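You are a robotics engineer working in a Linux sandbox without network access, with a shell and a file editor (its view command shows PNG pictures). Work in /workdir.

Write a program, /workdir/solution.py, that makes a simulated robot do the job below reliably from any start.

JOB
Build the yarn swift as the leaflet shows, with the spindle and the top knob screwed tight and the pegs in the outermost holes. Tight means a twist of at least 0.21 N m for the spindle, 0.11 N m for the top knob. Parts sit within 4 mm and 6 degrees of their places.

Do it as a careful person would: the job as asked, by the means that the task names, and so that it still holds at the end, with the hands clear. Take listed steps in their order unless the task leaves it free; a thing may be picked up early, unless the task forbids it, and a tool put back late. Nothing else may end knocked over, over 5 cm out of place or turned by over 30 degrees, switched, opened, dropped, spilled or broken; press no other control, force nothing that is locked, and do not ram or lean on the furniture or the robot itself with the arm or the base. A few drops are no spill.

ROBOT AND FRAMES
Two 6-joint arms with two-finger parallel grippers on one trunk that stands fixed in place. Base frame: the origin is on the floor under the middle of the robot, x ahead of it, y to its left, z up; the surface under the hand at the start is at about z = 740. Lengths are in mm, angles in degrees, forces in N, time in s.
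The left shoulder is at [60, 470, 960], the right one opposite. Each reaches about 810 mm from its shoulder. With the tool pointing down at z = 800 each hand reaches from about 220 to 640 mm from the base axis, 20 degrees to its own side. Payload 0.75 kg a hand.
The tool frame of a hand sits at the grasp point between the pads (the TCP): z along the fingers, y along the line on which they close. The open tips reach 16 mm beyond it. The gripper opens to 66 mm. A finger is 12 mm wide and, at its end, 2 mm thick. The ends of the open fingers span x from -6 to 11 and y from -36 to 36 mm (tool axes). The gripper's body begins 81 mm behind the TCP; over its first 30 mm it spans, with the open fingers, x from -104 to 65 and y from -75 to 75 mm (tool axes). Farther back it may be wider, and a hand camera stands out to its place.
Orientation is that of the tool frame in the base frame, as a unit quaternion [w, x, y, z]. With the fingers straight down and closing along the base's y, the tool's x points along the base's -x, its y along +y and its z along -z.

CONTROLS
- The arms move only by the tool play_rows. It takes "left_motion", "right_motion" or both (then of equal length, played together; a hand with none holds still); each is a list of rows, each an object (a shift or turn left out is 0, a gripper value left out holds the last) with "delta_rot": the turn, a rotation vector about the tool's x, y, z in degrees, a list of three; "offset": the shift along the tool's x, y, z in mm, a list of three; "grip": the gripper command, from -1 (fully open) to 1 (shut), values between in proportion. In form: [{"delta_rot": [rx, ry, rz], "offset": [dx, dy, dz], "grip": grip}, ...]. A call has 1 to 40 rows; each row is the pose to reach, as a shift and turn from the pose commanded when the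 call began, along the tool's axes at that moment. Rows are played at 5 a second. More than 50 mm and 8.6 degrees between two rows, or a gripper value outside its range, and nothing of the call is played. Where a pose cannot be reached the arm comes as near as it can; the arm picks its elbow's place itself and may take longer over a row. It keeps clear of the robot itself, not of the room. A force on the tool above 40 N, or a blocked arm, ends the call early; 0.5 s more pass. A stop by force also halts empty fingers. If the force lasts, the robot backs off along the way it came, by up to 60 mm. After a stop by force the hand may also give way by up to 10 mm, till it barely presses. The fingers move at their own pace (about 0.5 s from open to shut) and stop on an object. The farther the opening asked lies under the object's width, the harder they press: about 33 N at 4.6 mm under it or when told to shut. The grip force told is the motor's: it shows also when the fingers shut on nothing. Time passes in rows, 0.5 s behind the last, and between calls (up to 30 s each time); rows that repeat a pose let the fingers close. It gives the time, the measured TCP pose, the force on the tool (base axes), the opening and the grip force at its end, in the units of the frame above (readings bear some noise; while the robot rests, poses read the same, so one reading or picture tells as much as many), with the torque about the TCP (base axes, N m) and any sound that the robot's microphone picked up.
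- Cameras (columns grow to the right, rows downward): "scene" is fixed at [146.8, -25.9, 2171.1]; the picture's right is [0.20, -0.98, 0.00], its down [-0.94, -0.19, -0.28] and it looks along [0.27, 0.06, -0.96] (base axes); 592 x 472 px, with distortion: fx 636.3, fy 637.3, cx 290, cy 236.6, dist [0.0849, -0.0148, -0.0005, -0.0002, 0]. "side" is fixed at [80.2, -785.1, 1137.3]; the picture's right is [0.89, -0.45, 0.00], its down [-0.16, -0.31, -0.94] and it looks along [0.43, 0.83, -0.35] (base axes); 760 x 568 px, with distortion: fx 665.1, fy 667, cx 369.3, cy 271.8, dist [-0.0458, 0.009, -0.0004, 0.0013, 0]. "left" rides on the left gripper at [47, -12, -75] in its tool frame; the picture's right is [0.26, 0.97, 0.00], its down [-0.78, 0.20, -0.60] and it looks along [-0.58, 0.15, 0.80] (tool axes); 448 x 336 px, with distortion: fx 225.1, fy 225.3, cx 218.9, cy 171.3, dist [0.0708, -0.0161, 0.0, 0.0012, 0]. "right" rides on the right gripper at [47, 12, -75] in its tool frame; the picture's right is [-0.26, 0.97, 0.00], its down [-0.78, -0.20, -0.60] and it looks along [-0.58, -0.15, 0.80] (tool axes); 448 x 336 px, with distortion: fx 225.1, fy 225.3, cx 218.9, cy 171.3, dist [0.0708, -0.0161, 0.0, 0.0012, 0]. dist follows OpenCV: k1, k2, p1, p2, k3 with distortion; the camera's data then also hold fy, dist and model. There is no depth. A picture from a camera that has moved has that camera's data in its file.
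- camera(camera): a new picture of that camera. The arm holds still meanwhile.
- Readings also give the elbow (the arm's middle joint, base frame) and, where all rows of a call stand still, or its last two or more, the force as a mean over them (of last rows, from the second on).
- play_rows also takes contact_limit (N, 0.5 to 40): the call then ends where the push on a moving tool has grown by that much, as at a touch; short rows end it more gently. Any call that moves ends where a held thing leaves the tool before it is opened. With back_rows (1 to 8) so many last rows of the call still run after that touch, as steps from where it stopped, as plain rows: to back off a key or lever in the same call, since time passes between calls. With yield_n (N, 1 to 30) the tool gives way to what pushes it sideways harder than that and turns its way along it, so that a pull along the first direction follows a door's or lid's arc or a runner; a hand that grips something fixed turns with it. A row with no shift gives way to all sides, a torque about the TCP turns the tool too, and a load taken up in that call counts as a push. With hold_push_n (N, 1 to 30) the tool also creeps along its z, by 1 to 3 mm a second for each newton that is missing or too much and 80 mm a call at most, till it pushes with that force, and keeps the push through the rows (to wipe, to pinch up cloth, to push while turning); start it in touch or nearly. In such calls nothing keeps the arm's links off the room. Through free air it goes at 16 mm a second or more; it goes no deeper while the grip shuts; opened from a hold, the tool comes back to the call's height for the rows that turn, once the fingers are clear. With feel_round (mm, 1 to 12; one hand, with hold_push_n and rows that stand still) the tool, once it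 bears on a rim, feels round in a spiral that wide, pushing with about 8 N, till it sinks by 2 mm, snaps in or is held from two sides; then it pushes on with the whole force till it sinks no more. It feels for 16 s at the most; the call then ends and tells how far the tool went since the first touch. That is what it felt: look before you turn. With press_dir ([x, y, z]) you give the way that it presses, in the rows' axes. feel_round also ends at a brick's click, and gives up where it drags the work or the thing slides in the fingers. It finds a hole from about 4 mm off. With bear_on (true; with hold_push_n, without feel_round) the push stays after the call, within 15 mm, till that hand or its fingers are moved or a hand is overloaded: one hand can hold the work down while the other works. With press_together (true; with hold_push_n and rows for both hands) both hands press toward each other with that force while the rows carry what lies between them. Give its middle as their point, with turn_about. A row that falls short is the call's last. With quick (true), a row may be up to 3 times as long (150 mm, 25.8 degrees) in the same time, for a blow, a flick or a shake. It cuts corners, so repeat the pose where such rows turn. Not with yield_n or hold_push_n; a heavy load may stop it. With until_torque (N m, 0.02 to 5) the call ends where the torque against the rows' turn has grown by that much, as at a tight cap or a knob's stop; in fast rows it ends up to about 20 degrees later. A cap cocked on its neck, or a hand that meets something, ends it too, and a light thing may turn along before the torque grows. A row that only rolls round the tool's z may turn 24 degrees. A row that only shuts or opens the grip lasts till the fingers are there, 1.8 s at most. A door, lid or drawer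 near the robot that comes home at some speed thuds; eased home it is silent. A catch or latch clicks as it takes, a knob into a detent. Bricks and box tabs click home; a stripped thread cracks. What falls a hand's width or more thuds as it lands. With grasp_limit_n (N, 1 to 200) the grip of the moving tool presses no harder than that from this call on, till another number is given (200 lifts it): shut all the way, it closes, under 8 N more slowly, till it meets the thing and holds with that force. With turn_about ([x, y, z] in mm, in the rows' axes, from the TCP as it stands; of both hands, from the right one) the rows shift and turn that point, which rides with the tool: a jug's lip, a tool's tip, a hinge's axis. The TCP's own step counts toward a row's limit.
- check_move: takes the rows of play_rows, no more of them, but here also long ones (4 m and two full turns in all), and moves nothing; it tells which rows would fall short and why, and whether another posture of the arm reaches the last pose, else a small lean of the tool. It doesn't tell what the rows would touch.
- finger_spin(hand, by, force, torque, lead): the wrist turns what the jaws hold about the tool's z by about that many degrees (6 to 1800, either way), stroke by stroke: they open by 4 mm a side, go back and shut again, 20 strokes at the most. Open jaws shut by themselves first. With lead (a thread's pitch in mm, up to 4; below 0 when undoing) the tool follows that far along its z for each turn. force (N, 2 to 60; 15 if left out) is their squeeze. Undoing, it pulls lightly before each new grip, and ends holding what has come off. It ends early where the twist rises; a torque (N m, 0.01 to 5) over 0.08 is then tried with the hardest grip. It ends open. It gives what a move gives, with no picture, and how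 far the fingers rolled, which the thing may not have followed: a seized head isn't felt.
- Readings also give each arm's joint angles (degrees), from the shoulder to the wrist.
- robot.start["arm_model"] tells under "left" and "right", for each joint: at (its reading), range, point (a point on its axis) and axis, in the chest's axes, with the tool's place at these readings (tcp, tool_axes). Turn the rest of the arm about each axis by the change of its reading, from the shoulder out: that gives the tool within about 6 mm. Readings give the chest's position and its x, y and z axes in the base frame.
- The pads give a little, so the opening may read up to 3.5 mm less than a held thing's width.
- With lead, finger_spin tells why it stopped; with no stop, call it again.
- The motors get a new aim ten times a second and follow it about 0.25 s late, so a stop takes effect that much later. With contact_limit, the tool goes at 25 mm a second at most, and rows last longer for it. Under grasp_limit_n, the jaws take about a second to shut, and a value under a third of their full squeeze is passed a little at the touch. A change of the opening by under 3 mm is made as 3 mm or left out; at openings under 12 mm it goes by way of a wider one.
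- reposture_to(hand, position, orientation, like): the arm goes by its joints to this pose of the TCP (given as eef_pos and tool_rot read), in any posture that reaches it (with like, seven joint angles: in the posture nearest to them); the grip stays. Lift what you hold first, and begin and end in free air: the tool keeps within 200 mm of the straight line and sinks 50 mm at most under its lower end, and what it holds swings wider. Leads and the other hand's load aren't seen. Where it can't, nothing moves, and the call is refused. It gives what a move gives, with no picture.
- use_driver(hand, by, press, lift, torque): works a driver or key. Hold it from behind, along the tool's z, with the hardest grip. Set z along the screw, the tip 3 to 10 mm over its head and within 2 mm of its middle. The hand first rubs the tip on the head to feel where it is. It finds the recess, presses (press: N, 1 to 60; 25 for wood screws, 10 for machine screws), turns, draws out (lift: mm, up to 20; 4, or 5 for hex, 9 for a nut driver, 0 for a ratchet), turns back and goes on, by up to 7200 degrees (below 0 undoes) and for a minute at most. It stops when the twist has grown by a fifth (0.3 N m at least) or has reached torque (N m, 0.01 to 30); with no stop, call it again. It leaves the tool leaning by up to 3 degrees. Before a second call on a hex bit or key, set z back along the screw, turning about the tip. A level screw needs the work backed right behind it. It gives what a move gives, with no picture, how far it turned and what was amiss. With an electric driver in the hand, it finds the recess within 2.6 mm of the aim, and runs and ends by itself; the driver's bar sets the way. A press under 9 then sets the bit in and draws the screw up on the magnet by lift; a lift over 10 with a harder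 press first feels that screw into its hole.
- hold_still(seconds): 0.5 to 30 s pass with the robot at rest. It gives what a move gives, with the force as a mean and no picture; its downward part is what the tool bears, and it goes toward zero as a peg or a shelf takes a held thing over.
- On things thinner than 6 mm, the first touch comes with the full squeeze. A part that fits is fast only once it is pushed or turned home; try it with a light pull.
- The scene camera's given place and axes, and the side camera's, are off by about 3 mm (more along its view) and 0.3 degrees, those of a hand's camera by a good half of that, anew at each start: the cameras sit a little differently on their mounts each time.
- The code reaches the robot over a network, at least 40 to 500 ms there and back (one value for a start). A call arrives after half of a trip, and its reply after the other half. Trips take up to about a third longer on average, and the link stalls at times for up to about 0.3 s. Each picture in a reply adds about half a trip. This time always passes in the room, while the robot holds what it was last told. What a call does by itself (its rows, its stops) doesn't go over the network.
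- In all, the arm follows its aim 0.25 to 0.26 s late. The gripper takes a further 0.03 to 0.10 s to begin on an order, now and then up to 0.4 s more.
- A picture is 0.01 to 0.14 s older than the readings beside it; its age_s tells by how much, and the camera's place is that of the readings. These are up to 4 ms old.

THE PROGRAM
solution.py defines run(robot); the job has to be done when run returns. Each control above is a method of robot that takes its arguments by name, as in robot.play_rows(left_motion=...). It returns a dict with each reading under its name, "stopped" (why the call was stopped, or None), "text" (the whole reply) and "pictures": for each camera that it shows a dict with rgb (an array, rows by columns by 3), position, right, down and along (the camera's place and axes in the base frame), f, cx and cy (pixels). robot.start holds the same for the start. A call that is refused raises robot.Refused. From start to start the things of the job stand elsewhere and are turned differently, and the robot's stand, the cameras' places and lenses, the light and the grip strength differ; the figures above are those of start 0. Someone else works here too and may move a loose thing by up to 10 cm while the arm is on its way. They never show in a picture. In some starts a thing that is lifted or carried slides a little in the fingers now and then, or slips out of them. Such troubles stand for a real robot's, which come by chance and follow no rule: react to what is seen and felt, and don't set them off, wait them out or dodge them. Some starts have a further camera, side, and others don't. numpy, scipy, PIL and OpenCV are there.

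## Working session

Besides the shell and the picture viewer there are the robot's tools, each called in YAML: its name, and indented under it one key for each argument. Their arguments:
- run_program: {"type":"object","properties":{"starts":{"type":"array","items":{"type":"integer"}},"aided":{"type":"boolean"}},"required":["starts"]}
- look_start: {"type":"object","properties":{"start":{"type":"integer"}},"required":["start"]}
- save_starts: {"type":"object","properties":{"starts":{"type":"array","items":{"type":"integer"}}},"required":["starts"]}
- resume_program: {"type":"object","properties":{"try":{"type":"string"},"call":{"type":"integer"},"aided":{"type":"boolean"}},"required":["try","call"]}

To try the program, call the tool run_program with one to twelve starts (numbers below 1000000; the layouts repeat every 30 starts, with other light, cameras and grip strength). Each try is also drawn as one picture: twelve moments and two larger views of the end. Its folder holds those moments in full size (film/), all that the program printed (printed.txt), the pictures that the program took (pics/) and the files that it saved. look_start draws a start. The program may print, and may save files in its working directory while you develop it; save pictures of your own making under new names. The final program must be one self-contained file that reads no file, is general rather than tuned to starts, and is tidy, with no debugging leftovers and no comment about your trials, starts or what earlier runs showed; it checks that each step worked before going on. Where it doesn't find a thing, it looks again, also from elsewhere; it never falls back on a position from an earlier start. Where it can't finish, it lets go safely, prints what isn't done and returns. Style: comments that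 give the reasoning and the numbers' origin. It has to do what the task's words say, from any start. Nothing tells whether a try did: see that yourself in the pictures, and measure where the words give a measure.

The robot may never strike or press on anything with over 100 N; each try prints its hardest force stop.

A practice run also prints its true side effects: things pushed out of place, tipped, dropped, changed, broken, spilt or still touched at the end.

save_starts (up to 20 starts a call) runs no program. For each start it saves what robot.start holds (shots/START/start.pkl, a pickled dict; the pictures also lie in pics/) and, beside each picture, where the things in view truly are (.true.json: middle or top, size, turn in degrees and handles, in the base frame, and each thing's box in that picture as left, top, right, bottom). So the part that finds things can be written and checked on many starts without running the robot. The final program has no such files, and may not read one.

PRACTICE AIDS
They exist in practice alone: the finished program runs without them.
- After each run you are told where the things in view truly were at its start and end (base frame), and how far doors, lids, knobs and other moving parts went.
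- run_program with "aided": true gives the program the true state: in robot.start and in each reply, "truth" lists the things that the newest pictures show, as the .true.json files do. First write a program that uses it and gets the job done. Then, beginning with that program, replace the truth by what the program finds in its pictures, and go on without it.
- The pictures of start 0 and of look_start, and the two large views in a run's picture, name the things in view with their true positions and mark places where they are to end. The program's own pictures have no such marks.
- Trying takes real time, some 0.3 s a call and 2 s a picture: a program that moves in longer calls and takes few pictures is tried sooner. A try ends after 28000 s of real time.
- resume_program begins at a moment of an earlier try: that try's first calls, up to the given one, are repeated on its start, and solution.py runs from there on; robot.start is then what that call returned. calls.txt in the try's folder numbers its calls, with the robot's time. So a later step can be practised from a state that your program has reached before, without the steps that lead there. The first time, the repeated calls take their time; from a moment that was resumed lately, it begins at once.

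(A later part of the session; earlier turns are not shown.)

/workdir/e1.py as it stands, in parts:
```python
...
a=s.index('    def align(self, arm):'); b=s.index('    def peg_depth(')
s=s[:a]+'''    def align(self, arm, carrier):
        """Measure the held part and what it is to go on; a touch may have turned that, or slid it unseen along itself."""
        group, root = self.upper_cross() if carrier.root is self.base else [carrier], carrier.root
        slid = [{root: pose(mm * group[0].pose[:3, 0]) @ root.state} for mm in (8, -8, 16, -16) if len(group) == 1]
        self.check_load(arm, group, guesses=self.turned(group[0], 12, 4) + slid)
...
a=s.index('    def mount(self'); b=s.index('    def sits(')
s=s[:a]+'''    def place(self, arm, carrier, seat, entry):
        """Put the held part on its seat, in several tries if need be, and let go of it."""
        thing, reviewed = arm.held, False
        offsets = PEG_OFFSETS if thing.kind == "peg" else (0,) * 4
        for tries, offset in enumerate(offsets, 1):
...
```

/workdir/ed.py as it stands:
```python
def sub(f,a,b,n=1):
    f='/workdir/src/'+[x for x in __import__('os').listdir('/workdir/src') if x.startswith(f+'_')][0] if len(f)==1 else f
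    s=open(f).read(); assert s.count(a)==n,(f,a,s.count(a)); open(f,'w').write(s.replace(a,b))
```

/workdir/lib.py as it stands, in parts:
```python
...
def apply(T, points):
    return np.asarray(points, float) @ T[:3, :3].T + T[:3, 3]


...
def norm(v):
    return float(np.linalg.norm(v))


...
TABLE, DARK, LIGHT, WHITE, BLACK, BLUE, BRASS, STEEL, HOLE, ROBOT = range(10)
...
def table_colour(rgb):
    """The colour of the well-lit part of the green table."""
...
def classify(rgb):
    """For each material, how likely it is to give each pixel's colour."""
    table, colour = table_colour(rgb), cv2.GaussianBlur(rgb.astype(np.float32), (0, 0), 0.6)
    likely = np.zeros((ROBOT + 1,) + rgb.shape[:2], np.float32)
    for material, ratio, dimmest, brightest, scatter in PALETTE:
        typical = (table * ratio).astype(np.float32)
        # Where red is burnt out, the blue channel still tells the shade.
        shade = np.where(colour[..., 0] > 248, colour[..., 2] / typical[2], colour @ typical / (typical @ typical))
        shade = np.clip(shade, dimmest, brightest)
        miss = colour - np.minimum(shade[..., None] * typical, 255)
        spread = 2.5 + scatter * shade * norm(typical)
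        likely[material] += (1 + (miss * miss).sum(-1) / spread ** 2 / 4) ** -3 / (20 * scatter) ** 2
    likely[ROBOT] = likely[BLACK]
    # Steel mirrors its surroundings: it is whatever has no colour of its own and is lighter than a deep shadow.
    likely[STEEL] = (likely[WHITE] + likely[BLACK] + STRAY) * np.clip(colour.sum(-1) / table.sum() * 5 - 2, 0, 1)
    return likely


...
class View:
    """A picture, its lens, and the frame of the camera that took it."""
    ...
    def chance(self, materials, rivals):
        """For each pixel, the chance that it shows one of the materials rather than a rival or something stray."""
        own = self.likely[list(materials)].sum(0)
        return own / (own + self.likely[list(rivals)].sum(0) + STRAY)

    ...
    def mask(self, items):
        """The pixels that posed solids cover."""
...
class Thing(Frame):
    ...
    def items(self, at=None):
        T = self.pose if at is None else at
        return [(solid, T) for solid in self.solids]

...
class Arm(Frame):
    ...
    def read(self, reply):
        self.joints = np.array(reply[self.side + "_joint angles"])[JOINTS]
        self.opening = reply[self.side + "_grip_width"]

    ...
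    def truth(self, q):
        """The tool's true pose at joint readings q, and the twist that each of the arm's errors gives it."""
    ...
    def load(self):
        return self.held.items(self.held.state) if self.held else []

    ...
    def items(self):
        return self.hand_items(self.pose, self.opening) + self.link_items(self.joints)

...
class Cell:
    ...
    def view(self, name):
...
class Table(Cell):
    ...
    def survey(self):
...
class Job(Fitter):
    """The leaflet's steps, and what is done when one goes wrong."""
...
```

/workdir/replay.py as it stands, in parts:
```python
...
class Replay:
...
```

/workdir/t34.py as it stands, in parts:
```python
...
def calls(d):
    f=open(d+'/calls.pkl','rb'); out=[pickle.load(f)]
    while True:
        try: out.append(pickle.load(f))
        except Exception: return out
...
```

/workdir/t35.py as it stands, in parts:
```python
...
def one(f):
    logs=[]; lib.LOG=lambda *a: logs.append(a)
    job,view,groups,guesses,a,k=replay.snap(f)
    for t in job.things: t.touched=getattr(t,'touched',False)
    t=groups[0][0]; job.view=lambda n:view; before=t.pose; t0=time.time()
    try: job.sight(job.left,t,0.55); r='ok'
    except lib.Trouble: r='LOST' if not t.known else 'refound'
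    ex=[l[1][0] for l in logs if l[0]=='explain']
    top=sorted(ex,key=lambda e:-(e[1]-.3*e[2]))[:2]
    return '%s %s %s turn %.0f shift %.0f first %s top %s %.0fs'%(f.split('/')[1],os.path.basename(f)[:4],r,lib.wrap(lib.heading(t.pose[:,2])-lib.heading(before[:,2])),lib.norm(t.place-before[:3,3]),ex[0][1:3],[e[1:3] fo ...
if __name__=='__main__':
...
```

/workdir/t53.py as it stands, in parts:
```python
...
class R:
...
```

View /workdir/v/m.png

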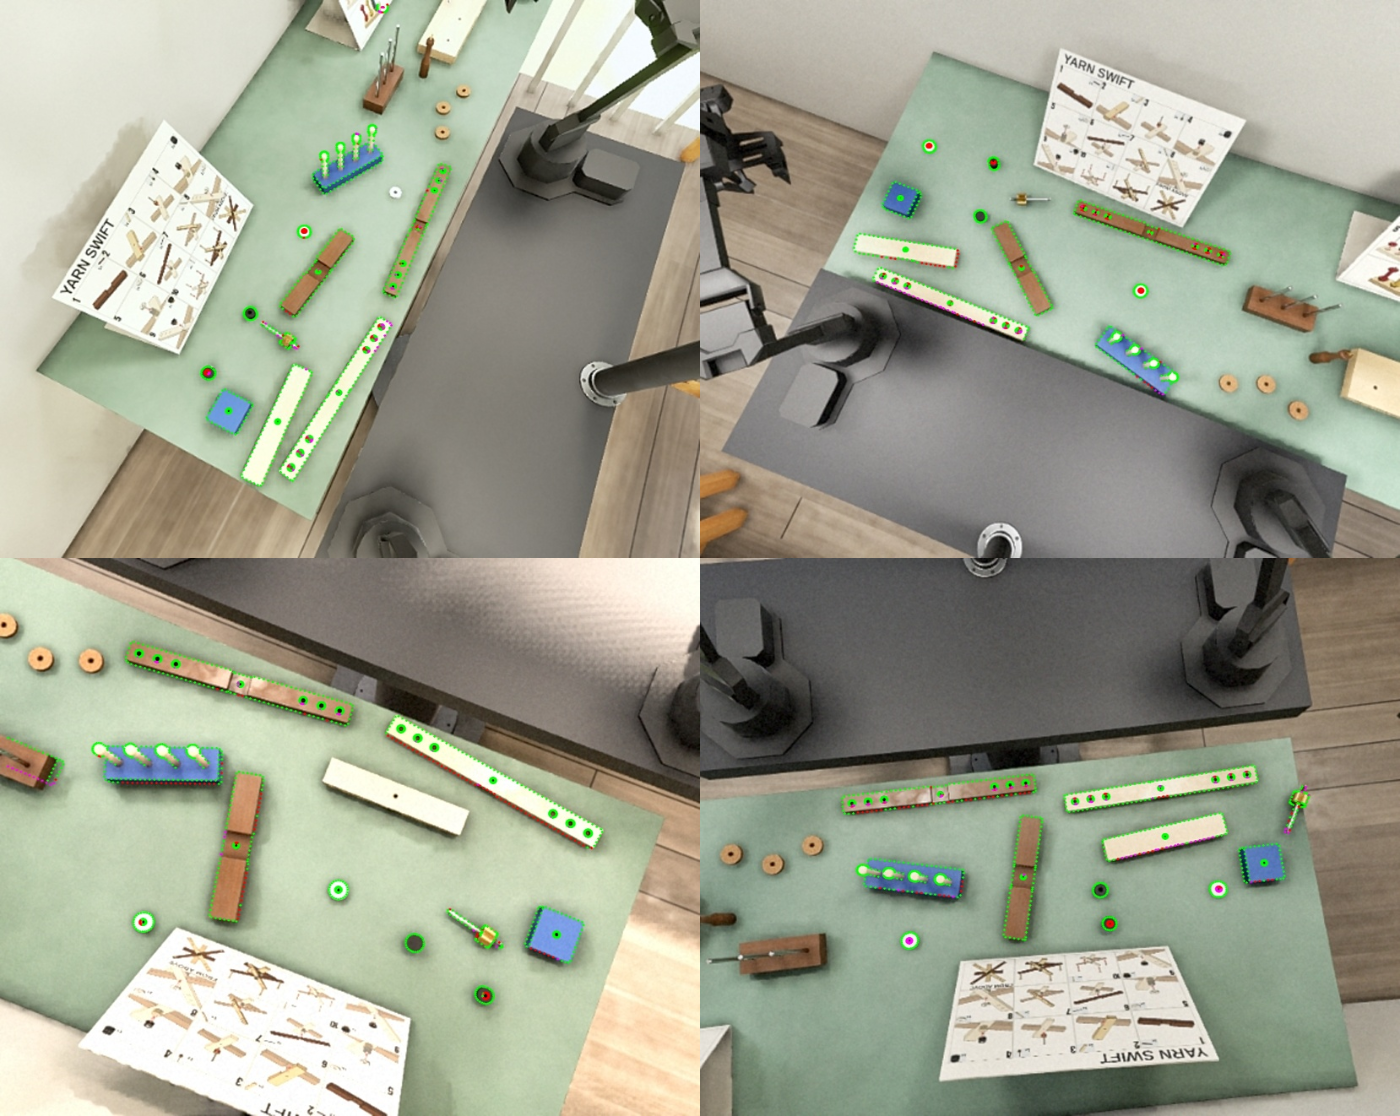

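```bash
cd /workdir; export OMP_NUM_THREADS=1 OPENBLAS_NUM_THREADS=1; cat devtools.py | head -40; grep -h "find" runs/052_start234/log.txt | head -8 | cut -c1-200; sed -n '/^class Outline/,/^class Plan/p' src/b_vision.py; sed -n '/^class Thing/,$p' src/c_world.py; sed -n '/    def fit/,/    def save/p' src/c_world.py
```

```text
from lib import *
import pickle,json,glob
from mont import mont
np.set_printoptions(precision=2,suppress=True,linewidth=200)
def start(i): return pickle.load(open(f'/workdir/shots/{i}/start.pkl','rb'))
NAME={'swift base bar':'base bar','swift foot bar':'foot bar','thick washer':'washer','top knob':'knob','yarn peg':'peg'}
def truth(i):
    T={}
    for f in glob.glob(f'/workdir/shots/{i}/pics/*.true.json'):
        for t in json.load(open(f))['things']: T[(t['name'],tuple(t['centre']))]=t
    W=[]
    for t in T.values():
        k=NAME.get(t['name'],t['name'])
        if k=='swift arm': k='dark arm' if t['centre'][1]<50 else 'light arm'
        if k not in SHAPES: continue
        R=rot([0,0,t['yaw']])
        if k=='spindle' and t['tilt']>45: R=R@rot([0,t['tilt'],0])
        c=np.array(t['centre'])-R[:,2]*t['size'][2]/2
        W.append((k,pose(c,R)))
    return W
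def drawfit(view,things,screens,scale=1.5,gamma=.7):
    im=((view.rgb[...,::-1]/255.)**gamma*255).astype(np.uint8); im=cv2.resize(im,None,fx=scale,fy=scale,interpolation=cv2.INTER_CUBIC)
    if things:
        o=Outline(view,things,screens)
        if len(o.owner):
            e,w=o.measure(view,3)
            for p,r,w in zip(o.pixels,e,w):
                cv2.circle(im,tuple(np.round(((p+.5)*scale-.5)*16).astype(int)),12,(0,255,0) if abs(r)<1.3 and w>.3 else (0,0,255) if w>.3 else (255,0,255),-1,cv2.LINE_AA,4)
    return im

def loadpic(base):
    d=json.load(open(base+'.json')); d['rgb']=cv2.imread(base+'.png')[...,::-1].copy(); return d
def wire(im,view,items,scale,col=(0,255,255)):
    for s,T in items:
        C=apply(T,s.corners)
        for e in s.edges:
            P=np.linspace(C[e[0]],C[e[1]],8)
            if (apply(inverse(view.camera.pose),P)[:,2]>20).all(): cv2.polylines(im,[np.round(view.project(P)*scale).astype(np.int32)],False,col,1)
    return im
[3 9] find peg block True [(0.71, 0.91, array([ 532., -170.]))]
[3 9] find spindle block True [(0.95, 0.94, array([521., 490.]))]
[3 9] find light arm True [(0.55, 0.82, array([ 405., -114.])), (0.46, 0.87, array([301., 291.]))]
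[3 9] find dark arm False [(0.58, 0.38, array([507.,  38.])), (0.51, 0.35, array([500., 186.])), (0.38, 0.31, array([511., -60.]))]
[3 9] find foot bar True [(0.69, 0.95, array([630., 356.]))]
[3 9] find base bar True [(0.9, 0.85, array([508., 112.]))]
[3 9] find light arm True [(0.46, 0.87, array([301., 291.]))]
[3 9] find spindle True [(0.44, 0.78, array([628., 172.]))]
class Outline:
    """Points 4 px apart on the visible edges at which a thing meets another material or its top meets its side."""

    def __init__(self, view, things, screens):
        camera = view.camera.pose
        to_camera = inverse(camera)
        items = [(s, to_camera @ T) for thing in things for s, T in thing.items()]
        owners = np.array([i for i, thing in enumerate(things) for _ in thing.solids])
        pieces = []
        for i, (solid, T) in enumerate(items):
            if solid.traced:
                faces = solid.edges[:, 2:]
                facing = (solid.normals @ inverse(T)[:3, 3] + solid.offsets > 0)[faces]
                rise = (solid.normals @ (camera @ T)[2, :3])[faces]
                top, sharp = (rise > 0.7) & facing, (solid.normals[faces].prod(1).sum(1) < 0.5)
                crease = facing.all(1) & top.any(1) & sharp & (solid.material in (DARK, LIGHT, WHITE, BLUE, BRASS))
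                k = crease | (facing[:, 0] != facing[:, 1])
                corners = apply(T, solid.corners)
                # A point on the inner side of each edge: the solid's middle, or for a crease that of its top.
                top_normal = solid.normals[faces[np.arange(len(faces)), top.argmax(1)]]
                mid = solid.corners.mean(0) - crease[:, None] * top_normal * (
                    (solid.corners.mean(0) - solid.corners[solid.edges[:, 0]]) * top_normal).sum(1)[:, None]
                pieces.append((corners[solid.edges[k, 0]], corners[solid.edges[k, 1]], np.full(k.sum(), i),
                               apply(T, mid[k]), crease[k], ~top.any(1)[k], rise[k].min(1) < -0.7))
        items += [(s, to_camera @ T) for s, T in screens]
        pieces = list(map(np.concatenate, zip(*pieces)))
        ahead = np.maximum(pieces[0][:, 2], pieces[1][:, 2]) > 16
        a, b, source, mid, crease, flank, bottom = (piece[ahead] for piece in pieces)
        for end, other in ((a, b), (b, a)):            # cut the edges off 15 mm before the lens
            k = end[:, 2] < 15
            end[k] += (other[k] - end[k]) * ((15 - end[k, 2]) / (other[k, 2] - end[k, 2]))[:, None]
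        length = np.linalg.norm(a[:, :2] / a[:, 2:] - b[:, :2] / b[:, 2:], axis=1) * view.focal[0] / 4
        count = np.where(length > 0.08, np.ceil(length), 0).astype(int)
        edge = np.repeat(np.arange(len(count)), count)
        along = (np.arange(len(edge)) - np.repeat(np.cumsum(count) - count, count) + 0.5) / count[edge]
        along = along * a[edge, 2] / (along * a[edge, 2] + (1 - along) * b[edge, 2])
        points = a[edge] + (b[edge] - a[edge]) * along[:, None]
        k = view.shows(view.pixel(points))
        points, edge = points[k], edge[k]
        # Rays just inside and outside the edge tell whether it can be seen, and against what.
        outward = unit(np.cross(a[edge], b[edge]))
        outward *= -np.sign((outward * mid[edge]).sum(1))[:, None] * points[:, 2:] / view.focal[0]
        rays = np.vstack([points + px * outward for px in (-0.7, 1.0, 2.5)])
        hits = first_hits(items, rays / rays[:, 2:]).reshape(3, -1)
        materials = np.array([s.material for s, _ in items] + [TABLE])
        inner, outer = materials[source[edge]], materials[hits[1]]
        k = ((hits[0] == source[edge]) & (outer == materials[hits[2]]) & (outer != ROBOT)
             & np.where(crease[edge], hits[2] == source[edge], inner != outer) & ~((inner == ROBOT) & (outer == BLACK)))
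        points, edge, outward, self.inner, self.outer = points[k], edge[k], outward[k], inner[k], outer[k]
        self.pixels = view.pixel(points)
        normals = unit(view.pixel(points + 0.01 * unit(b[edge] - a[edge])) - self.pixels) @ [[0, -1], [1, 0]]
        self.normals = normals * np.sign((normals * (view.pixel(points + outward) - self.pixels)).sum(1))[:, None]
        gain = np.stack([((view.pixel(points + 0.01 * axis) - self.pixels) * self.normals).sum(1) * 100
                         for axis in np.eye(3)], 1) @ camera[:3, :3].T
        # How far each point moves across its edge, in px, for a twist about the base frame's origin.
        places = apply(camera, points)
        self.lever = np.c_[gain, np.radians(np.cross(places, gain))]
        self.owner, self.flank, self.crease = owners[source[edge]], flank[edge], crease[edge]
        self.ripple = np.array([s.ripple for s, _ in items])[source[edge]] * view.focal[0] / points[:, 2]
        # Contact shadows blur the edges that lie on the table.
        self.share = (length / np.maximum(count, 1))[edge] * np.where(bottom[edge] & (places[:, 2] < TABLE_Z + 3), 0.3, 1)
        # Light may leave a crease faint; steel mirrors the table, and black and brass each other. It is no
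        # surprise if these are missed.
        mirrored = (self.inner == STEEL) | (self.outer == STEEL) | ((self.inner == BLACK) & (self.outer == BRASS))
        self.sure = np.where(self.crease, 0.5, np.where(mirrored, 0.3, 1))

    def inside(self, view, pixels):
        """For a row of pixels at each point, the chance that they show the material on the edge's inner side."""
        chance = np.zeros(pixels.shape[:2], np.float32)
        for material, rival, flank in set(zip(self.inner, self.outer, self.flank)):
            k = (self.inner == material) & (self.outer == rival) & (self.flank == flank)
            # A side in shade loses its colour; so does a polished face that glares.
            shades = {DARK, BLACK} if flank and rival not in (DARK, BLACK, HOLE) and material != BLACK else set()
            if (material == BRASS and rival in (TABLE, DARK, BLUE)) or (material, rival, flank) == (DARK, TABLE, False):
                shades |= {LIGHT, WHITE}
            rivals = [TABLE if rival in (material, HOLE) else rival]
            image = view.chance({material} | shades, rivals)
            if material == BRASS:          # its true colour counts for more, to tell it from a pale or dark ground
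                image = 0.55 * image + 0.45 * view.chance({BRASS}, {*rivals, *shades})
            chance[k] = sample(image, pixels[k])
            if material == BLACK:          # a deep shadow is nearly black too, but less so
                grey = sample(view.grey, pixels[k])
                chance[k] *= np.clip((0.87 - grey / (np.percentile(grey, 80, axis=1)[:, None] + 1)) / 0.3, 0, 1)
        return chance

    def best_shift(self, view, chosen, reach):
        """The shift in the picture that lays the chosen points best on their edges, and its score."""
        steps = np.arange(-reach, reach + 1, 2.0)
        shifts = np.stack(np.meshgrid(steps, steps), -1).reshape(-1, 2)
        inner, outer = (self.inside(view, (self.pixels + px * self.normals)[:, None] + shifts) for px in (-2.5, 2.5))
        score = (self.share * chosen) @ (inner * (1 - outer))
        score /= 1 + 0.3 * (shifts ** 2).sum(1) / reach ** 2
        return shifts[score.argmax()], score.max()

    def measure(self, view, reach):
        """How far outward, within `reach` px, the picture has each edge, and how clear it is (0 to 1)."""
        steps = np.arange(-reach - 3, reach + 3.01, 0.5)
        pixels = self.pixels[:, None] + self.normals[:, None] * steps[None, :, None]
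        along = 0.8 * (self.normals @ [[0, -1], [1, 0]])[:, None]
        colour = (sample(view.colour, pixels + along) + sample(view.colour, pixels - along)) / 2
        chance, n, rows = self.inside(view, pixels), len(steps) - 12, np.arange(len(pixels))
        # A hole may show anything that is not its rim; a face ends at a crease or a hole where its colour does.
        holes, before_holes = self.inner == HOLE, self.outer == HOLE
        chance[holes] = unlike(colour[holes], colour[holes, -4:])
        chance[before_holes] *= 1 - unlike(colour[before_holes], colour[before_holes, :4])
        chance[self.crease] *= 1 - unlike(colour[self.crease], colour[self.crease, 2 * reach - 4:2 * reach])
        inner, outer = (sum(chance[:, first + i:first + i + n] for i in range(5)) / 5 for first in (0, 8))
        # Where shade leaves the material in doubt, it counts that the inner side is far likelier than the outer.
        match, steps = np.maximum(inner * (1 - outer), (inner - outer) / (inner + outer + 0.25)), steps[6:6 + n]
        slope = np.linalg.norm(colour[:, 7:7 + n] - colour[:, 5:5 + n], axis=2)
        best = (match * np.sqrt(slope) / (1 + (steps / reach) ** 2)).argmax(1)
        # The middle of the colour's change, 2 px to either side, places the edge to a fraction of a pixel.
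        profile = np.stack([colour[rows, best + i] for i in range(2, 11)], 1)
        change = profile[:, -1] - profile[:, 0]
        rise = np.maximum((np.diff(profile, axis=1) * change[:, None]).sum(2), 0) ** 2
        offset = steps[best] + rise @ (np.arange(8) * 0.5 - 1.75) / (rise.sum(1) + 1e-9)
        contrast = np.linalg.norm(change, axis=1)
        return offset, np.clip((match[rows, best] - 0.15) / 0.4, 0, 1) * np.clip((contrast - 6) / 20, 0, 1)


class Plan:
class Thing(Frame):
    def __init__(self, belief, kind):
        super().__init__(belief, None, np.eye(4), np.zeros(6))
        self.kind, self.solids = kind, SHAPES[kind]
        corners = np.vstack([s.corners for s in self.solids])
        self.mid = (corners.min(0) + corners.max(0)) / 2
        self.reach = np.linalg.norm(corners - self.mid, axis=1).max()
        self.seen, self.expected, self.blank = 0.0, 0.0, False
        self.seat, self.seated, self.tight, self.touched = None, False, False, False
        self.missed_at = []                # where a close look did not show it

    @property
    def support(self):
        return self.seen / (self.expected + 1e-9)

    @property
    def root(self):
        return self.parent.root if isinstance(self.parent, Thing) else self

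    def items(self, at=None):
        T = self.pose if at is None else at
        return [(solid, T) for solid in self.solids]

    def lay(self, world_pose, doubt):
        """It rests on the table, its place good to `doubt` mm; on its side a round thing may also tip a little."""
        tip = 0.02 if abs(world_pose[2, 2]) > 0.9 or self.kind in BARS else 1.5
        self.attach(None, world_pose, [doubt, doubt, 0.05 + tip / 3, tip, tip, min(math.degrees(doubt / self.reach), 10)])
        self.known = True


    def fit(self, view, things, screens, reaches, sought=(), search=0):
        """Lay the things' outlines on the picture's edges and update all frames by what that takes.

        The `sought` things are first looked for up to `search` px away. Each thing learns how much of
        its outline should show (`expected`), how much of that was found within 1.3 px (`seen`), and
        whether it is a bar whose crosswise edges are missing (`blank`), as they are where it has slid along itself.
        """
        # Blur and shade bias a thing's edges all alike: in this picture it may seem 0.3 px shifted or swollen.
        n, m = len(self.cov), len(self.cov) + 3 * len(things)
        prior = np.eye(m) / 0.3 ** 2
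        prior[:n, :n] = np.linalg.inv(self.cov + 1e-8 * np.eye(n))
        total, trusted = np.zeros(m), np.ones(len(things))
        for thing in things:
            thing.seen, thing.expected, thing.blank = 0.0, 0.0, False
        for reach in ([None] if search else []) + list(reaches):
            outline = Outline(view, things, screens)
            if not len(outline.owner):
                return
            if reach is None:
                weight = np.array([thing in sought for thing in things])[outline.owner]
                offset = outline.normals @ outline.best_shift(view, weight, search)[0]
            else:
                offset, weight = outline.measure(view, reach)
            rows, camera = np.zeros((len(offset), m)), view.camera.twists()
            for i in set(outline.owner):
                k = outline.owner == i
                rows[k, :n] = outline.lever[k] @ (things[i].twists() - camera)
                rows[k, n + 3 * i:n + 3 * i + 3] = np.c_[outline.normals[k], outline.inner[k] != HOLE]
            # Neighbouring points err alike, so each counts as if good to 1 px; strays are weighted down.
            weight, step = weight * outline.share, np.zeros(m)
            for scale in (1.0, 0.5, 0.3, 0.2):
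                miss = offset - rows @ step
                spread = max(0.6, scale * (reach or 100)) + outline.ripple
                w = weight * trusted[outline.owner] / (1 + (miss / spread) ** 2) ** 2
                information = prior + rows.T @ (rows * w[:, None])
                step = np.linalg.solve(information, rows.T @ (w * offset) - prior @ total)
            total[:n] += step[:n]
            for frame in self.frames:
                frame.correct(step[frame.slot])
            close = weight * (np.abs(offset - rows @ step) < 1.3 + outline.ripple)
            due = close + (outline.share - close) * outline.sure
            for i, thing in enumerate(things):
                k = outline.owner == i
                across = k & (np.abs(unit(outline.lever[:, :3]) @ thing.pose[:3, 0]) > 0.2)
                thing.seen, thing.expected = close[k].sum(), due[k].sum()
                thing.blank = thing.kind in BARS and close[across].sum() < 0.3 * (due[across].sum() - 3)
                if reach and reach <= 5 and thing.support < 0.25:
                    trusted[i] = 0         # it is not where it was thought to be and must not pull the rest
        cov = np.linalg.inv(information)[:n, :n]
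        self.cov = (cov + cov.T) / 2

    def save(self):
```

```bash
cd /workdir; export OMP_NUM_THREADS=1 OPENBLAS_NUM_THREADS=1; cat > t62.py <<'E'
"""True colours of the parts in the overview pictures against the table's."""
from t53 import *
import os
rows=[]
runs={}
for s in sorted(glob.glob('runs/03[1-9]_start*')+glob.glob('runs/0[4-9]*_start*')):
    if os.path.exists(s+'/log.txt') and open(s+'/log.txt').read(3) in ('[3 ','[2 ','[4 '): runs[s.split('start')[1]]=s
def view_of(src):
    f=open(src+'/calls.pkl','rb'); st=pickle.load(f)
    while True:
        n,k,r=pickle.load(f)
        if n=='camera': pic=r['pictures']['scene']; break
    c=Job(R(st)); return c,View(pic,c.cameras['scene'])
if __name__=='__main__':
  for n,src in runs.items():
    c,v=view_of(src); tab=table_colour(v.rgb); out=[]
    for k,x in truth(int(n)%30):
        if k in('foot bar','washer'):
            t=c.part[k]; m=cv2.erode(v.mask(t.items(x)),np.ones((3,3)))>0
            if m.sum()>5:
                col=v.colour[m]; g=col.sum(1); sel=g>=np.percentile(g,50)
                ch=v.chance([LIGHT],[TABLE,DARK]) if k=='foot bar' else v.chance([WHITE],[TABLE])
                out.append((k,np.median(col[sel],0),ch[m][sel].mean()))
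    rows.append((n,tab,out))
  for kind in ('foot bar','washer'):
    L=sorted(((ch,n,tab,col) for n,tab,out in rows for k,col,ch in out if k==kind),key=lambda r:r[0])
    print(kind,len(L),np.percentile([l[0] for l in L],[10,50,90]).round(2))
    for ch,n,tab,col in L[:9]+L[len(L)//2:len(L)//2+3]: print('  ',n,round(float(ch),2),tab,col,(col/tab).round(2))
E
python3 t62.py
```

```text
foot bar 58 [0.66 0.96 0.99]
   319 0.42 [182. 200. 162.] [255. 255. 233.] [1.4  1.27 1.44]
   139 0.46 [188. 215. 183.] [255. 255. 242.] [1.36 1.19 1.32]
   317 0.55 [157. 182. 159.] [241. 236. 205.] [1.54 1.3  1.29]
   78 0.62 [157. 181. 153.] [245. 237. 201.] [1.56 1.31 1.31]
   234 0.62 [174. 187. 156.] [255. 251. 210.] [1.47 1.34 1.35]
   111 0.66 [160. 189. 168.] [255. 255. 244.] [1.59 1.35 1.45]
   314 0.66 [167. 190. 159.] [253. 255. 220.] [1.51 1.34 1.38]
   133 0.72 [137. 167. 144.] [225. 223. 193.] [1.64 1.34 1.34]
   119 0.76 [134. 156. 130.] [242. 230. 199.] [1.81 1.47 1.53]
   75 0.96 [129. 153. 129.] [243. 223. 183.] [1.88 1.46 1.42]
   82 0.96 [125. 147. 124.] [232. 210. 171.] [1.86 1.43 1.38]
   290 0.96 [135. 162. 132.] [255. 255. 221.] [1.89 1.57 1.67]
washer 116 [0.7  0.97 1.  ]
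   139 0.63 [188. 215. 183.] [255. 255. 255.] [1.36 1.19 1.39]
   135 0.64 [169. 192. 166.] [255. 255. 255.] [1.51 1.33 1.54]
   319 0.64 [182. 200. 162.] [255. 255. 254.] [1.4  1.27 1.57]
   319 0.64 [182. 200. 162.] [255. 255. 255.] [1.4  1.27 1.57]
   139 0.64 [188. 215. 183.] [255. 255. 255.] [1.36 1.19 1.39]
   135 0.65 [169. 192. 166.] [255. 255. 255.] [1.51 1.33 1.54]
   314 0.66 [167. 190. 159.] [244. 252. 249.] [1.46 1.33 1.57]
   111 0.67 [160. 189. 168.] [255. 255. 255.] [1.59 1.35 1.52]
   314 0.68 [167. 190. 159.] [246.5 254.  252. ] [1.48 1.34 1.58]
   113 0.97 [142. 164. 140.] [248. 247. 245.] [1.75 1.51 1.75]
   39 0.97 [131. 162. 133.] [245. 255. 255.] [1.87 1.57 1.92]
   82 0.97 [125. 147. 124.] [238. 231. 221.] [1.9  1.57 1.78]
```

```bash
cd /workdir; export OMP_NUM_THREADS=1 OPENBLAS_NUM_THREADS=1 PYTHONPATH=.; cat ed.py; python3 - <<'E'
from ed import sub
sub('src/b_vision.py','''        shade = np.clip(shade, dimmest, brightest)
''','''        # The table is never taken to burn out, or in a bright picture it would pass for anything white.
        shade = np.clip(shade, dimmest, min(brightest, 250 / table[1]) if material == TABLE else brightest)
''')
E
cp lib.py /tmp/lib_old.py; python3 build.py dev_log.py
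cat > t63.py <<'E'
"""Support of each loose part in the calibration pictures, and the survey's errors."""
import lib,replay,sys,glob,os
from devtools import *
from t62 import runs
from multiprocessing import Pool
def one(item):
    n,src=item; rec={}; finds=[]
    def show(view,things,screens):
        if view.camera not in job.cameras.values():
            for t in things:
                if t.expected>=8: rec.setdefault(t,[]).append((round(float(t.support),2),round(float(t.expected))))
    lib.SHOW=show; lib.LOG=lambda *a: finds.append(a) if a[0]=='find' else None
    job=lib.Job(replay.Replay(src)); err=''
    job.follow_=job.follow
    try: job.survey()
    except BaseException as e: err=repr(e)[:40]
    T=truth(int(n)%30); out=[]
    for t in job.things:
        if t.kind in('peg','peg block','spindle block'): continue
        if not t.known: out.append('%s MISSED'%t.kind); continue
        kinds=('spacer','knob') if t.kind in('spacer','knob') else (t.kind,)
        d=min(norm((apply(x,t.mid)-t.centre)[:2]) for k,x in T if k in kinds)
        best=max(rec.get(t,[(0,0)]))
        if d>24: out.append('%s PHANTOM %s'%(t.kind,rec.get(t)))
        elif best[0]<0.7: out.append('%s %s'%(t.kind,best))
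    return '%s %s %s'%(n,err,'; '.join(out))
if __name__=='__main__':
    items=[i for i in runs.items() if len(sys.argv)<2 or i[0] in sys.argv[1:]]
    with Pool(2) as p:
        for r in p.imap(one,items):
            if r.strip().count(' '): print(r[:190],flush=True)
    print(len(items))
E
time python3 t63.py
```

```text
def sub(f,a,b,n=1):
    f='/workdir/src/'+[x for x in __import__('os').listdir('/workdir/src') if x.startswith(f+'_')][0] if len(f)==1 else f
    s=open(f).read(); assert s.count(a)==n,(f,a,s.count(a)); open(f,'w').write(s.replace(a,b))
Traceback (most recent call last):
  File "/workdir/t63.py", line 2, in <module>
    import lib,replay,sys,glob,os
  File "/workdir/lib.py", line 15, in <module>
    import cv2
ModuleNotFoundError: No module named 'cv2'

real	0m0.064s
user	0m0.051s
sys	0m0.013s
```

```bash
cd /workdir; export OMP_NUM_THREADS=1 OPENBLAS_NUM_THREADS=1; time python3 t63.py
```

```text
14  spacer (0.65, 11)
19  washer (0.68, 9)
3  washer (0.6, 12)
5  washer (0.65, 12); spacer (0.58, 13)
61  knob (0.35, 14)
64  washer (0.64, 12); knob (0.67, 9)
68  spindle (0.62, 10); spacer (0.61, 13)
75  spacer (0.69, 14); knob (0.69, 12)
76  washer (0.65, 11)
108  spacer (0.65, 12)
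110  spindle (0.6, 16); spacer (0.54, 13)
113  spindle (0.65, 13); washer (0.67, 13)
115  washer (0.66, 12); spacer (0, 0)
125  washer (0.64, 10)
136  spacer (0.5, 10); knob (0.59, 8)
139  washer (0.67, 9); spacer (0.66, 12)
140  spindle (0, 0); spacer (0, 0)
290  spindle (0, 0); spacer (0.69, 14); knob (0.51, 9)
314  spacer (0.6, 9)
317  spindle MISSED
319  washer (0.67, 9)
323  spindle (0.59, 12); washer (0.62, 13); washer (0, 0)
58
real	4m30.781s
user	8m38.013s
sys	0m3.045s
```

```bash
cd /workdir; awk '$2>140 && $2<275' runs/056_start323/calls.txt | cut -c1-110 | awk '{printf "%s | ", $0} END{print ""}' | cut -c1-2500; ls runs/056_start323/pics | grep png | sed -n '30,90p' | tr '\n' ' '; sed -n '1,175p' src/i_fits.py
```

```text
73 141.2 s play_rows | 74 141.3 s camera | 75 145.1 s play_rows | 76 146.1 s play_rows | 77 147.9 s play_rows | 78 152.3 s play_rows | 79 152.3 s camera | 80 158.6 s play_rows | 81 158.6 s camera | 82 159.9 s play_rows | 83 160.0 s camera | 84 161.6 s play_rows | 85 162.4 s play_rows | 86 163.4 s play_rows | 87 163.5 s camera | 88 165.2 s play_rows | 89 165.3 s camera | 90 174.6 s play_rows | 91 178.0 s play_rows | 92 178.1 s camera | 93 181.6 s play_rows | 94 181.7 s camera | 95 188.0 s play_rows | 96 193.6 s play_rows | 97 195.0 s play_rows | 98 196.6 s play_rows | 99 197.9 s play_rows | 100 199.3 s play_rows | 101 200.3 s play_rows | 102 201.9 s play_rows | 103 203.1 s play_rows | 104 204.1 s play_rows | 105 204.9 s play_rows | 106 205.7 s play_rows | 107 206.7 s play_rows | 108 208.3 s play_rows | 109 208.3 s camera | 110 210.9 s play_rows | 111 211.9 s play_rows | 112 213.5 s play_rows | 113 220.0 s play_rows | 114 220.1 s camera | 115 226.4 s play_rows | 116 226.5 s camera | 117 233.8 s play_rows | 118 233.8 s camera | 119 239.9 s play_rows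 | 120 240.0 s camera | 121 244.8 s play_rows | 122 244.9 s camera | 123 248.0 s play_rows | 124 249.0 s play_rows | 125 249.8 s play_rows | 126 251.1 s play_rows | 127 253.7 s play_rows | 128 259.8 s play_rows | 129 259.8 s camera | 130 266.0 s play_rows | 131 266.0 s camera | 132 270.4 s play_rows | 133 270.5 s camera | 134 273.5 s play_rows | 135 274.3 s play_rows | 
091_scene.png 093_left.png 099_scene.png 101_left.png 103_left.png 108_left.png 110_left.png 114_left.png 116_left.png 133_left.png 140_scene.png 142_left.png 145_scene.png 147_left.png 149_left.png 157_scene.png 159_left.png 161_left.png 172_scene.png 174_left.png 180_scene.png 182_left.png 184_left.png 187_left.png 189_left.png 192_left.png 194_left.png 198_left.png 206_left.png 208_left.png 214_scene.png 215_side.png 217_left.png 219_left.png 223_right.png 228_scene.png 229_side.png 231_left.png 233_left.png 237_right.png 242_scene.png 243_side.png 245_left.png 247_left.png 251_right.png 256_scene.png 257_scene.png 258_scene.png 259_side.png 261_left.png 263_left.png 268_scene.png 269_side.png 271_left.png 273_left.png 275_left.png 278_left.png 280_left.png 282_left.png 284_left.png 287_right.png # ---------------------------------------------------------------- fitting and screwing

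# The fingers that hold the light arm by its middle meet the dark one when it has 8 mm to go. A peg is
# loose in its hole, and a push at the arm's end would tip the swift: it too is let go before its seat.
LAST_DROP = {"light arm": 9, "peg": 3}
PEG_DEPTH, BLOCK_DEPTH = 16, 22        # of the holes in the arms and in the peg block
# A held peg's tip is least well seen across the line on which the jaws close: its tries differ that way.
PEG_OFFSETS = (0, 0, 2, -2, 0, 4, -4, 1, -1)
PLAY = 4                               # the degrees by which the arms rock on the spindle at a touch
STROKE = 150                           # the wrist's turn to either side; its range is 175


def dipped(seat, angle):
    """The turn of an arm that takes a hole's end of it down."""
    return pose(axes=rot([0, angle * np.sign(seat[0, 3]), 0]))


class Caught(Trouble):
    """A part has come down on a rim beside its way in."""


class Fitter(Hands):
    """Putting parts into and onto one another."""

    def jolt(self, slide=1.5, root=None):
        """The swift, or another carrier, has been touched: it may have slid, and the arms may have turned."""
        (root or self.base).doubt([slide, slide, 0, 0, 0, 2])
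        for bar in (self.dark, self.part["light arm"]):
            if bar.seated:                 # the notches leave each arm 2.7 degrees of play on the other
                bar.doubt([0.3, 0.3, 0, 0.15, 0.15, 2])

    def watch(self, arm, thing):
        """Measure a part that sits on the swift, and the swift."""
        cross = self.upper_cross()
        self.jolt()
        if not self.explain(self.view(arm.side), [cross, [thing]], self.turned(cross[0], 42, 7), 8):
            raise Trouble("the %s is not seen on the swift" % thing.kind)

    def align(self, arm, carrier):
        """Measure the held part and what it is to go on; a touch may have turned that, or slid it unseen along itself."""
        group, root = self.upper_cross() if carrier.root is self.base else [carrier], carrier.root
        slid = [{root: pose(mm * group[0].pose[:3, 0]) @ root.state} for mm in (8, -8, 16, -16) if len(group) == 1]
        self.check_load(arm, group, guesses=self.turned(group[0], 12, 4) + slid)

    def lower(self, arm, goal, height, step, free=False):
        """Move the held part to a height over its goal; returns how far from the goal it has come to rest."""
        self.glide(arm, self.carry(arm, goal, height), step, free=free)
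        LOG("lower", height, self.miss(arm, goal))
        return self.miss(arm, goal)

    def hover(self, arm, carrier, seat, entry):
        """Bring the held part to 2 mm over its first touch, and anew while friction leaves it 0.8 mm or more aside."""
        self.travel(arm, self.carry(arm, carrier.pose @ seat, entry + 28))
        self.align(arm, carrier)
        for again in range(5):
            miss = self.lower(arm, carrier.pose @ seat, entry + 12, 8, True)
            if not again:
                self.align(arm, carrier)
            # Only ever downward: a joint that reverses stands still within its friction for several mm.
            for over in (7, 4, 2):
                miss = self.lower(arm, carrier.pose @ seat, min(entry + over, miss[2] - 1), 2, True)
            if norm(miss[:2]) < 0.8:
                break
        return miss[2]

    def feel(self, arm, carrier, seat, inside):
        """Feel round for the way on, which drags the carrier along; returns the held part's height over its seat."""
        entered = self.miss(arm, carrier.pose @ seat)[2] < inside
        self.play(arm, [arm.command] * 3, hold_push_n=8, feel_round=4, press_dir=(-arm.pose[2, :3]).tolist())
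        arm.resync()
        self.jolt(4, carrier.root)
        miss = self.miss(arm, carrier.pose @ seat)
        LOG("felt", miss)
        if miss[2] < inside and not entered:
            # The hand also sinks where the part has pivoted in the jaws instead of going in.
            view, saved = self.view(arm.side), self.belief.save()
            arm.held.loosen(3 * self.slips(arm)[2], BITE)
            entered = self.explain(view, [[arm.held]]) and self.miss(arm, carrier.pose @ seat)[2] < inside
            self.belief.restore(saved)
        if not entered:
            raise Caught("the %s does not find its way in" % arm.held.kind)
        carrier.root.state = pose(miss * [1, 1, 0]) @ carrier.root.state
        return miss[2]

    def insert(self, arm, carrier, seat, entry, insist):
        """Lower the held part onto its seat, which it first touches from `entry` mm above.

        It may catch at that touch, and is then felt in only if the caller insists; or at the rod's shoulder,
        10 mm farther down. Each stage asks for 7 mm more, which presses a part that has caught with some 3 N.
        """
        thing, height = arm.held, self.hover(arm, carrier, seat, entry)
        end, inside = LAST_DROP.get(thing.kind, 0), entry - min(3, entry / 2)
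        if thing.kind == "peg" and carrier.root is self.base:
            return self.plant(arm, carrier, seat)
        for stage in sorted({max(end - 3, entry - 7), max(end - 3, entry - 17), end - 3}, reverse=True):
            for feels_left in (2, 1, 0):
                if height > stage + 1.5:
                    height = self.lower(arm, carrier.pose @ seat, stage, 2 if stage > entry - 20 else 5)[2]
                if height < max(stage + 4, end + min(3, entry / 2)):
                    break
                if not feels_left or not (insist or height < inside):
                    self.jolt(1.5, carrier.root)
                    raise Caught("the %s does not go into its place" % thing.kind)
                height = self.feel(arm, carrier, seat, inside)

    def peg_depth(self, arm, bar, seat, dips):
        """How deep the held peg is in its hole, while it may have dipped the arm's end by one of some angles."""
        view, saved = self.view(arm.side), self.belief.save()
        bar.doubt([0, 0, 0, 2, 2, 0])
        seen = self.explain(view, [self.upper_cross()], [{bar: bar.state @ dipped(seat, angle)} for angle in dips], enough=1)
        depth = PEG_DEPTH - self.miss(arm, bar.pose @ seat)[2]
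        LOG("peg depth", seen, depth)
        self.belief.restore(saved)
        return depth if seen else -np.inf

    def plant(self, arm, bar, seat):
        """Lower the held peg into an arm of the swift, till it is deep enough to slide home by itself.

        A push would tip the swift, so a peg that meets the rim is lifted again. But one that is part way in
        and askew binds, and would lift the swift: if the arm's end comes up with it, it is eased in instead.
        """
        went = all(self.lower(arm, bar.pose @ seat, stage, 2)[2] < stage + 5 for stage in (PEG_DEPTH - 7, 0))
        self.jolt()
        if went and self.peg_depth(arm, bar, seat, [PLAY]) > PEG_DEPTH / 2:
            return
        self.lower(arm, bar.pose @ seat, PEG_DEPTH + 9, 3)
        if self.peg_depth(arm, bar, seat, [-PLAY, -2 * PLAY]) < -3:
            raise Caught("the peg has caught on the rim of its hole")
        for rock in ((0, 0), (2, 0), (0, 2), (-2, 0), (0, -2), (4, 0), (0, 4), (-4, 0), (0, -4)):
            self.lower(arm, bar.pose @ dipped(seat, PLAY) @ seat @ pose(axes=rot([*rock, 0])), 3, 2)
            self.jolt()
            if self.peg_depth(arm, bar, seat, [PLAY, 2 * PLAY]) > PEG_DEPTH / 2:
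                break

    def draw_off(self, arm):
        """Lift the held part straight up till it is clear of the swift or the peg block."""
        rise = TABLE_Z + ROD_TOP + 15 - Bodies(arm.held.items()).low[:, 2].min()
        if rise > 5 and (arm.held.kind == "peg" or norm((arm.held.place - self.base.place)[:2]) < 230):
            self.withdraw(arm, raised(arm.pose, rise))

    def place(self, arm, carrier, seat, entry):
        """Put the held part on its seat, in several tries if need be, and let go of it."""
        thing, reviewed = arm.held, False
        offsets = PEG_OFFSETS if thing.kind == "peg" else (0,) * 4
        for tries, offset in enumerate(offsets, 1):
            aside = pose(offset * carrier.pose[:3, :3].T @ unit(np.cross(UP, arm.pose[:3, 1])))
            try:
                self.insert(arm, carrier, aside @ seat, entry, tries > 2)
                break
            except Trouble as trouble:
                LOG("RETRY", trouble)
                caught = isinstance(trouble, Caught)
                if tries == len(offsets) or not self.between_jaws(arm) or (reviewed and not caught):
                    raise
                self.draw_off(arm)
                if not caught:                 # the carrier may have been moved farther than the hand camera follows
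                    self.review()
                    reviewed = True
                    if not carrier.known or (carrier is self.base and not carrier.seated):
                        raise
        if thing.kind == "knob":               # it only perches on the rod till its thread has taken
            self.stroke(arm, 3)
        self.press(arm, 0)
        thing.seat = seat
        self.release(arm, carrier, carrier.pose @ seat, PEG_PLAY)

    def put_in(self, goal, carrier, entry):
        """Fetch a part and put it on its seat; returns the arm that did it."""
        before = carrier.pose
        arm, turned = self.fetch(goal)
        self.place(arm, carrier, inverse(before) @ raised(turned, -LAST_DROP.get(goal.thing.kind, 0)), entry)
        return arm

    def put_back(self, arm):
        """A peg, which could roll off the table, goes into a free hole of its block if it can."""
```

```bash
cd /workdir; python3 - <<'E'
import cv2,numpy as np
names=['101_left','103_left','108_left','110_left','114_left','116_left','133_left','142_left']
ims=[cv2.putText(cv2.imread('runs/056_start323/pics/%s.png'%n),n,(5,20),0,.6,(0,0,255),2) for n in names]
sc=cv2.imread('runs/056_start323/pics/140_scene.png'); ims.append(cv2.resize(sc[180:330,200:400],(448,336),interpolation=cv2.INTER_CUBIC))
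cv2.imwrite('v/m.png',np.vstack([np.hstack(ims[i:i+3]) for i in (0,3,6)]))
E
sed -n '175,240p' src/i_fits.py
```

```text
        """A peg, which could roll off the table, goes into a free hole of its block if it can."""
        block = self.part["peg block"]
        for hole in self.free_holes() if arm.held.kind == "peg" else ():
            hole = self.turned_to_suit(arm, hole, arm.held.state)
            if hole is not None:
                with contextlib.suppress(Trouble):
                    return self.place(arm, block, inverse(block.pose) @ hole, BLOCK_DEPTH)
        return super().put_back(arm)

    def sits(self, arm, thing):
        """Look at a part that was let go on its seat: it sits if it is within the job's 4 mm and 6 degrees."""
        thing.forget([0.5, 0.5, 3, 1.5, 1.5, 2 if thing.kind in BARS else 0])
        self.watch(arm, thing)
        off = inverse(thing.seat) @ thing.state
        LOG("seated", thing.kind, off[:3, 3], rotvec(off[:3, :3]))
        # A screw may be farther down its thread; till it is tight, the spindle leans by up to 7 degrees.
        shift = np.r_[off[:2, 3], max(0, off[2, 3])]
        thing.seated = norm(shift) < 4 and tilt(off) < (9 if thing.kind in ("spindle", "knob") else 6)
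        return thing.seated

    def recheck(self, thing):
        """Whether a part that was let go on the swift sits there after all, as seen from up to three places."""
        arm = min(self.arms, key=lambda a: norm((thing.place - a.shoulder)[:2]))
        self.park(self.other(arm))
        top = np.r_[thing.place[:2], max(TABLE_Z + ROD_TOP, Bodies(thing.items()).high[:, 2].max())]
        for turn in (0, 70, -70):
            aims = (backed(tool_pose(top, heading(top - arm.shoulder) + turn, lean), 45) for lean in (0, 15, 30))
            with contextlib.suppress(Trouble, StopIteration):
                self.travel(arm, next(aim for aim in aims if arm.reach(aim) is not None), FULL_OPENING)
                return self.sits(arm, thing)
        self.lose(thing)
        raise Trouble("the %s is not on the swift" % thing.kind)

    def swing_plan(self, angle):
        """The best way to turn the swift's arms, if there is one: the hand, the upper arm as it is gripped, the grip."""
        bar = self.upper_cross()[-1]
        stance, options = Stance(self, bar, bar.pose, most_lean=30), []
        for (key, cost), T in itertools.product(stance.bounds.items(), stance.copies):
            arm, grip = key[0], stance.grip(key)
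            path = [arm.reach(backed(T @ spin(a) @ grip.tool, back), 2)
                    for a in np.linspace(0, angle, 10) for back in (0, 45)]
            level = abs(grip.tool[2, 1]) < 0.01
            if level and all(q is not None for q in path) and np.abs(np.diff(path, axis=0)).max() < 60:
                options.append((cost + stance.strain(arm, T @ grip.tool, grip.opening), arm, T, grip))
        cost, *plan = min(options, key=first, default=(np.inf,))
        return plan if cost < np.inf else None

    def swing(self, angle):
        """Turn the swift's arms, holding the upper one beside the spindle."""
        bar, (arm, turned, grip) = self.upper_cross()[-1], self.swing_plan(angle)
        self.reach_for(arm, bar, turned, grip)
        self.shut_on(arm, bar, grip)
        start, tool = bar.pose, inverse(bar.pose) @ arm.pose
        path = [arm.reach(start @ spin(a) @ tool) for a in np.linspace(0, angle, int(abs(angle) / 4) + 2)[1:]]
        path = list(itertools.takewhile(lambda q: q is not None, path))
        reply = self.follow(arm, path or [arm.joints], free=False)
        self.dark.state = self.dark.state @ spin(heading((inverse(start) @ arm.pose @ inverse(tool))[:, 0]))
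        self.expect_free(reply)
        self.set_jaws(arm, grip.opening)
        self.withdraw(arm, backed(arm.pose, 45))
        self.watch(arm, bar)

    def over_axis(self, arm, thing, height, wrist):
        """Joint readings with the wrist's axis on an upright part's, `height` above its grip."""
        place = apply(thing.pose, [0, 0, BITES[thing.kind][0][1]]) + UP * (height + TIP_Z - 8)
        q = arm.reach(tool_pose(place, heading(place - arm.shoulder)))
```

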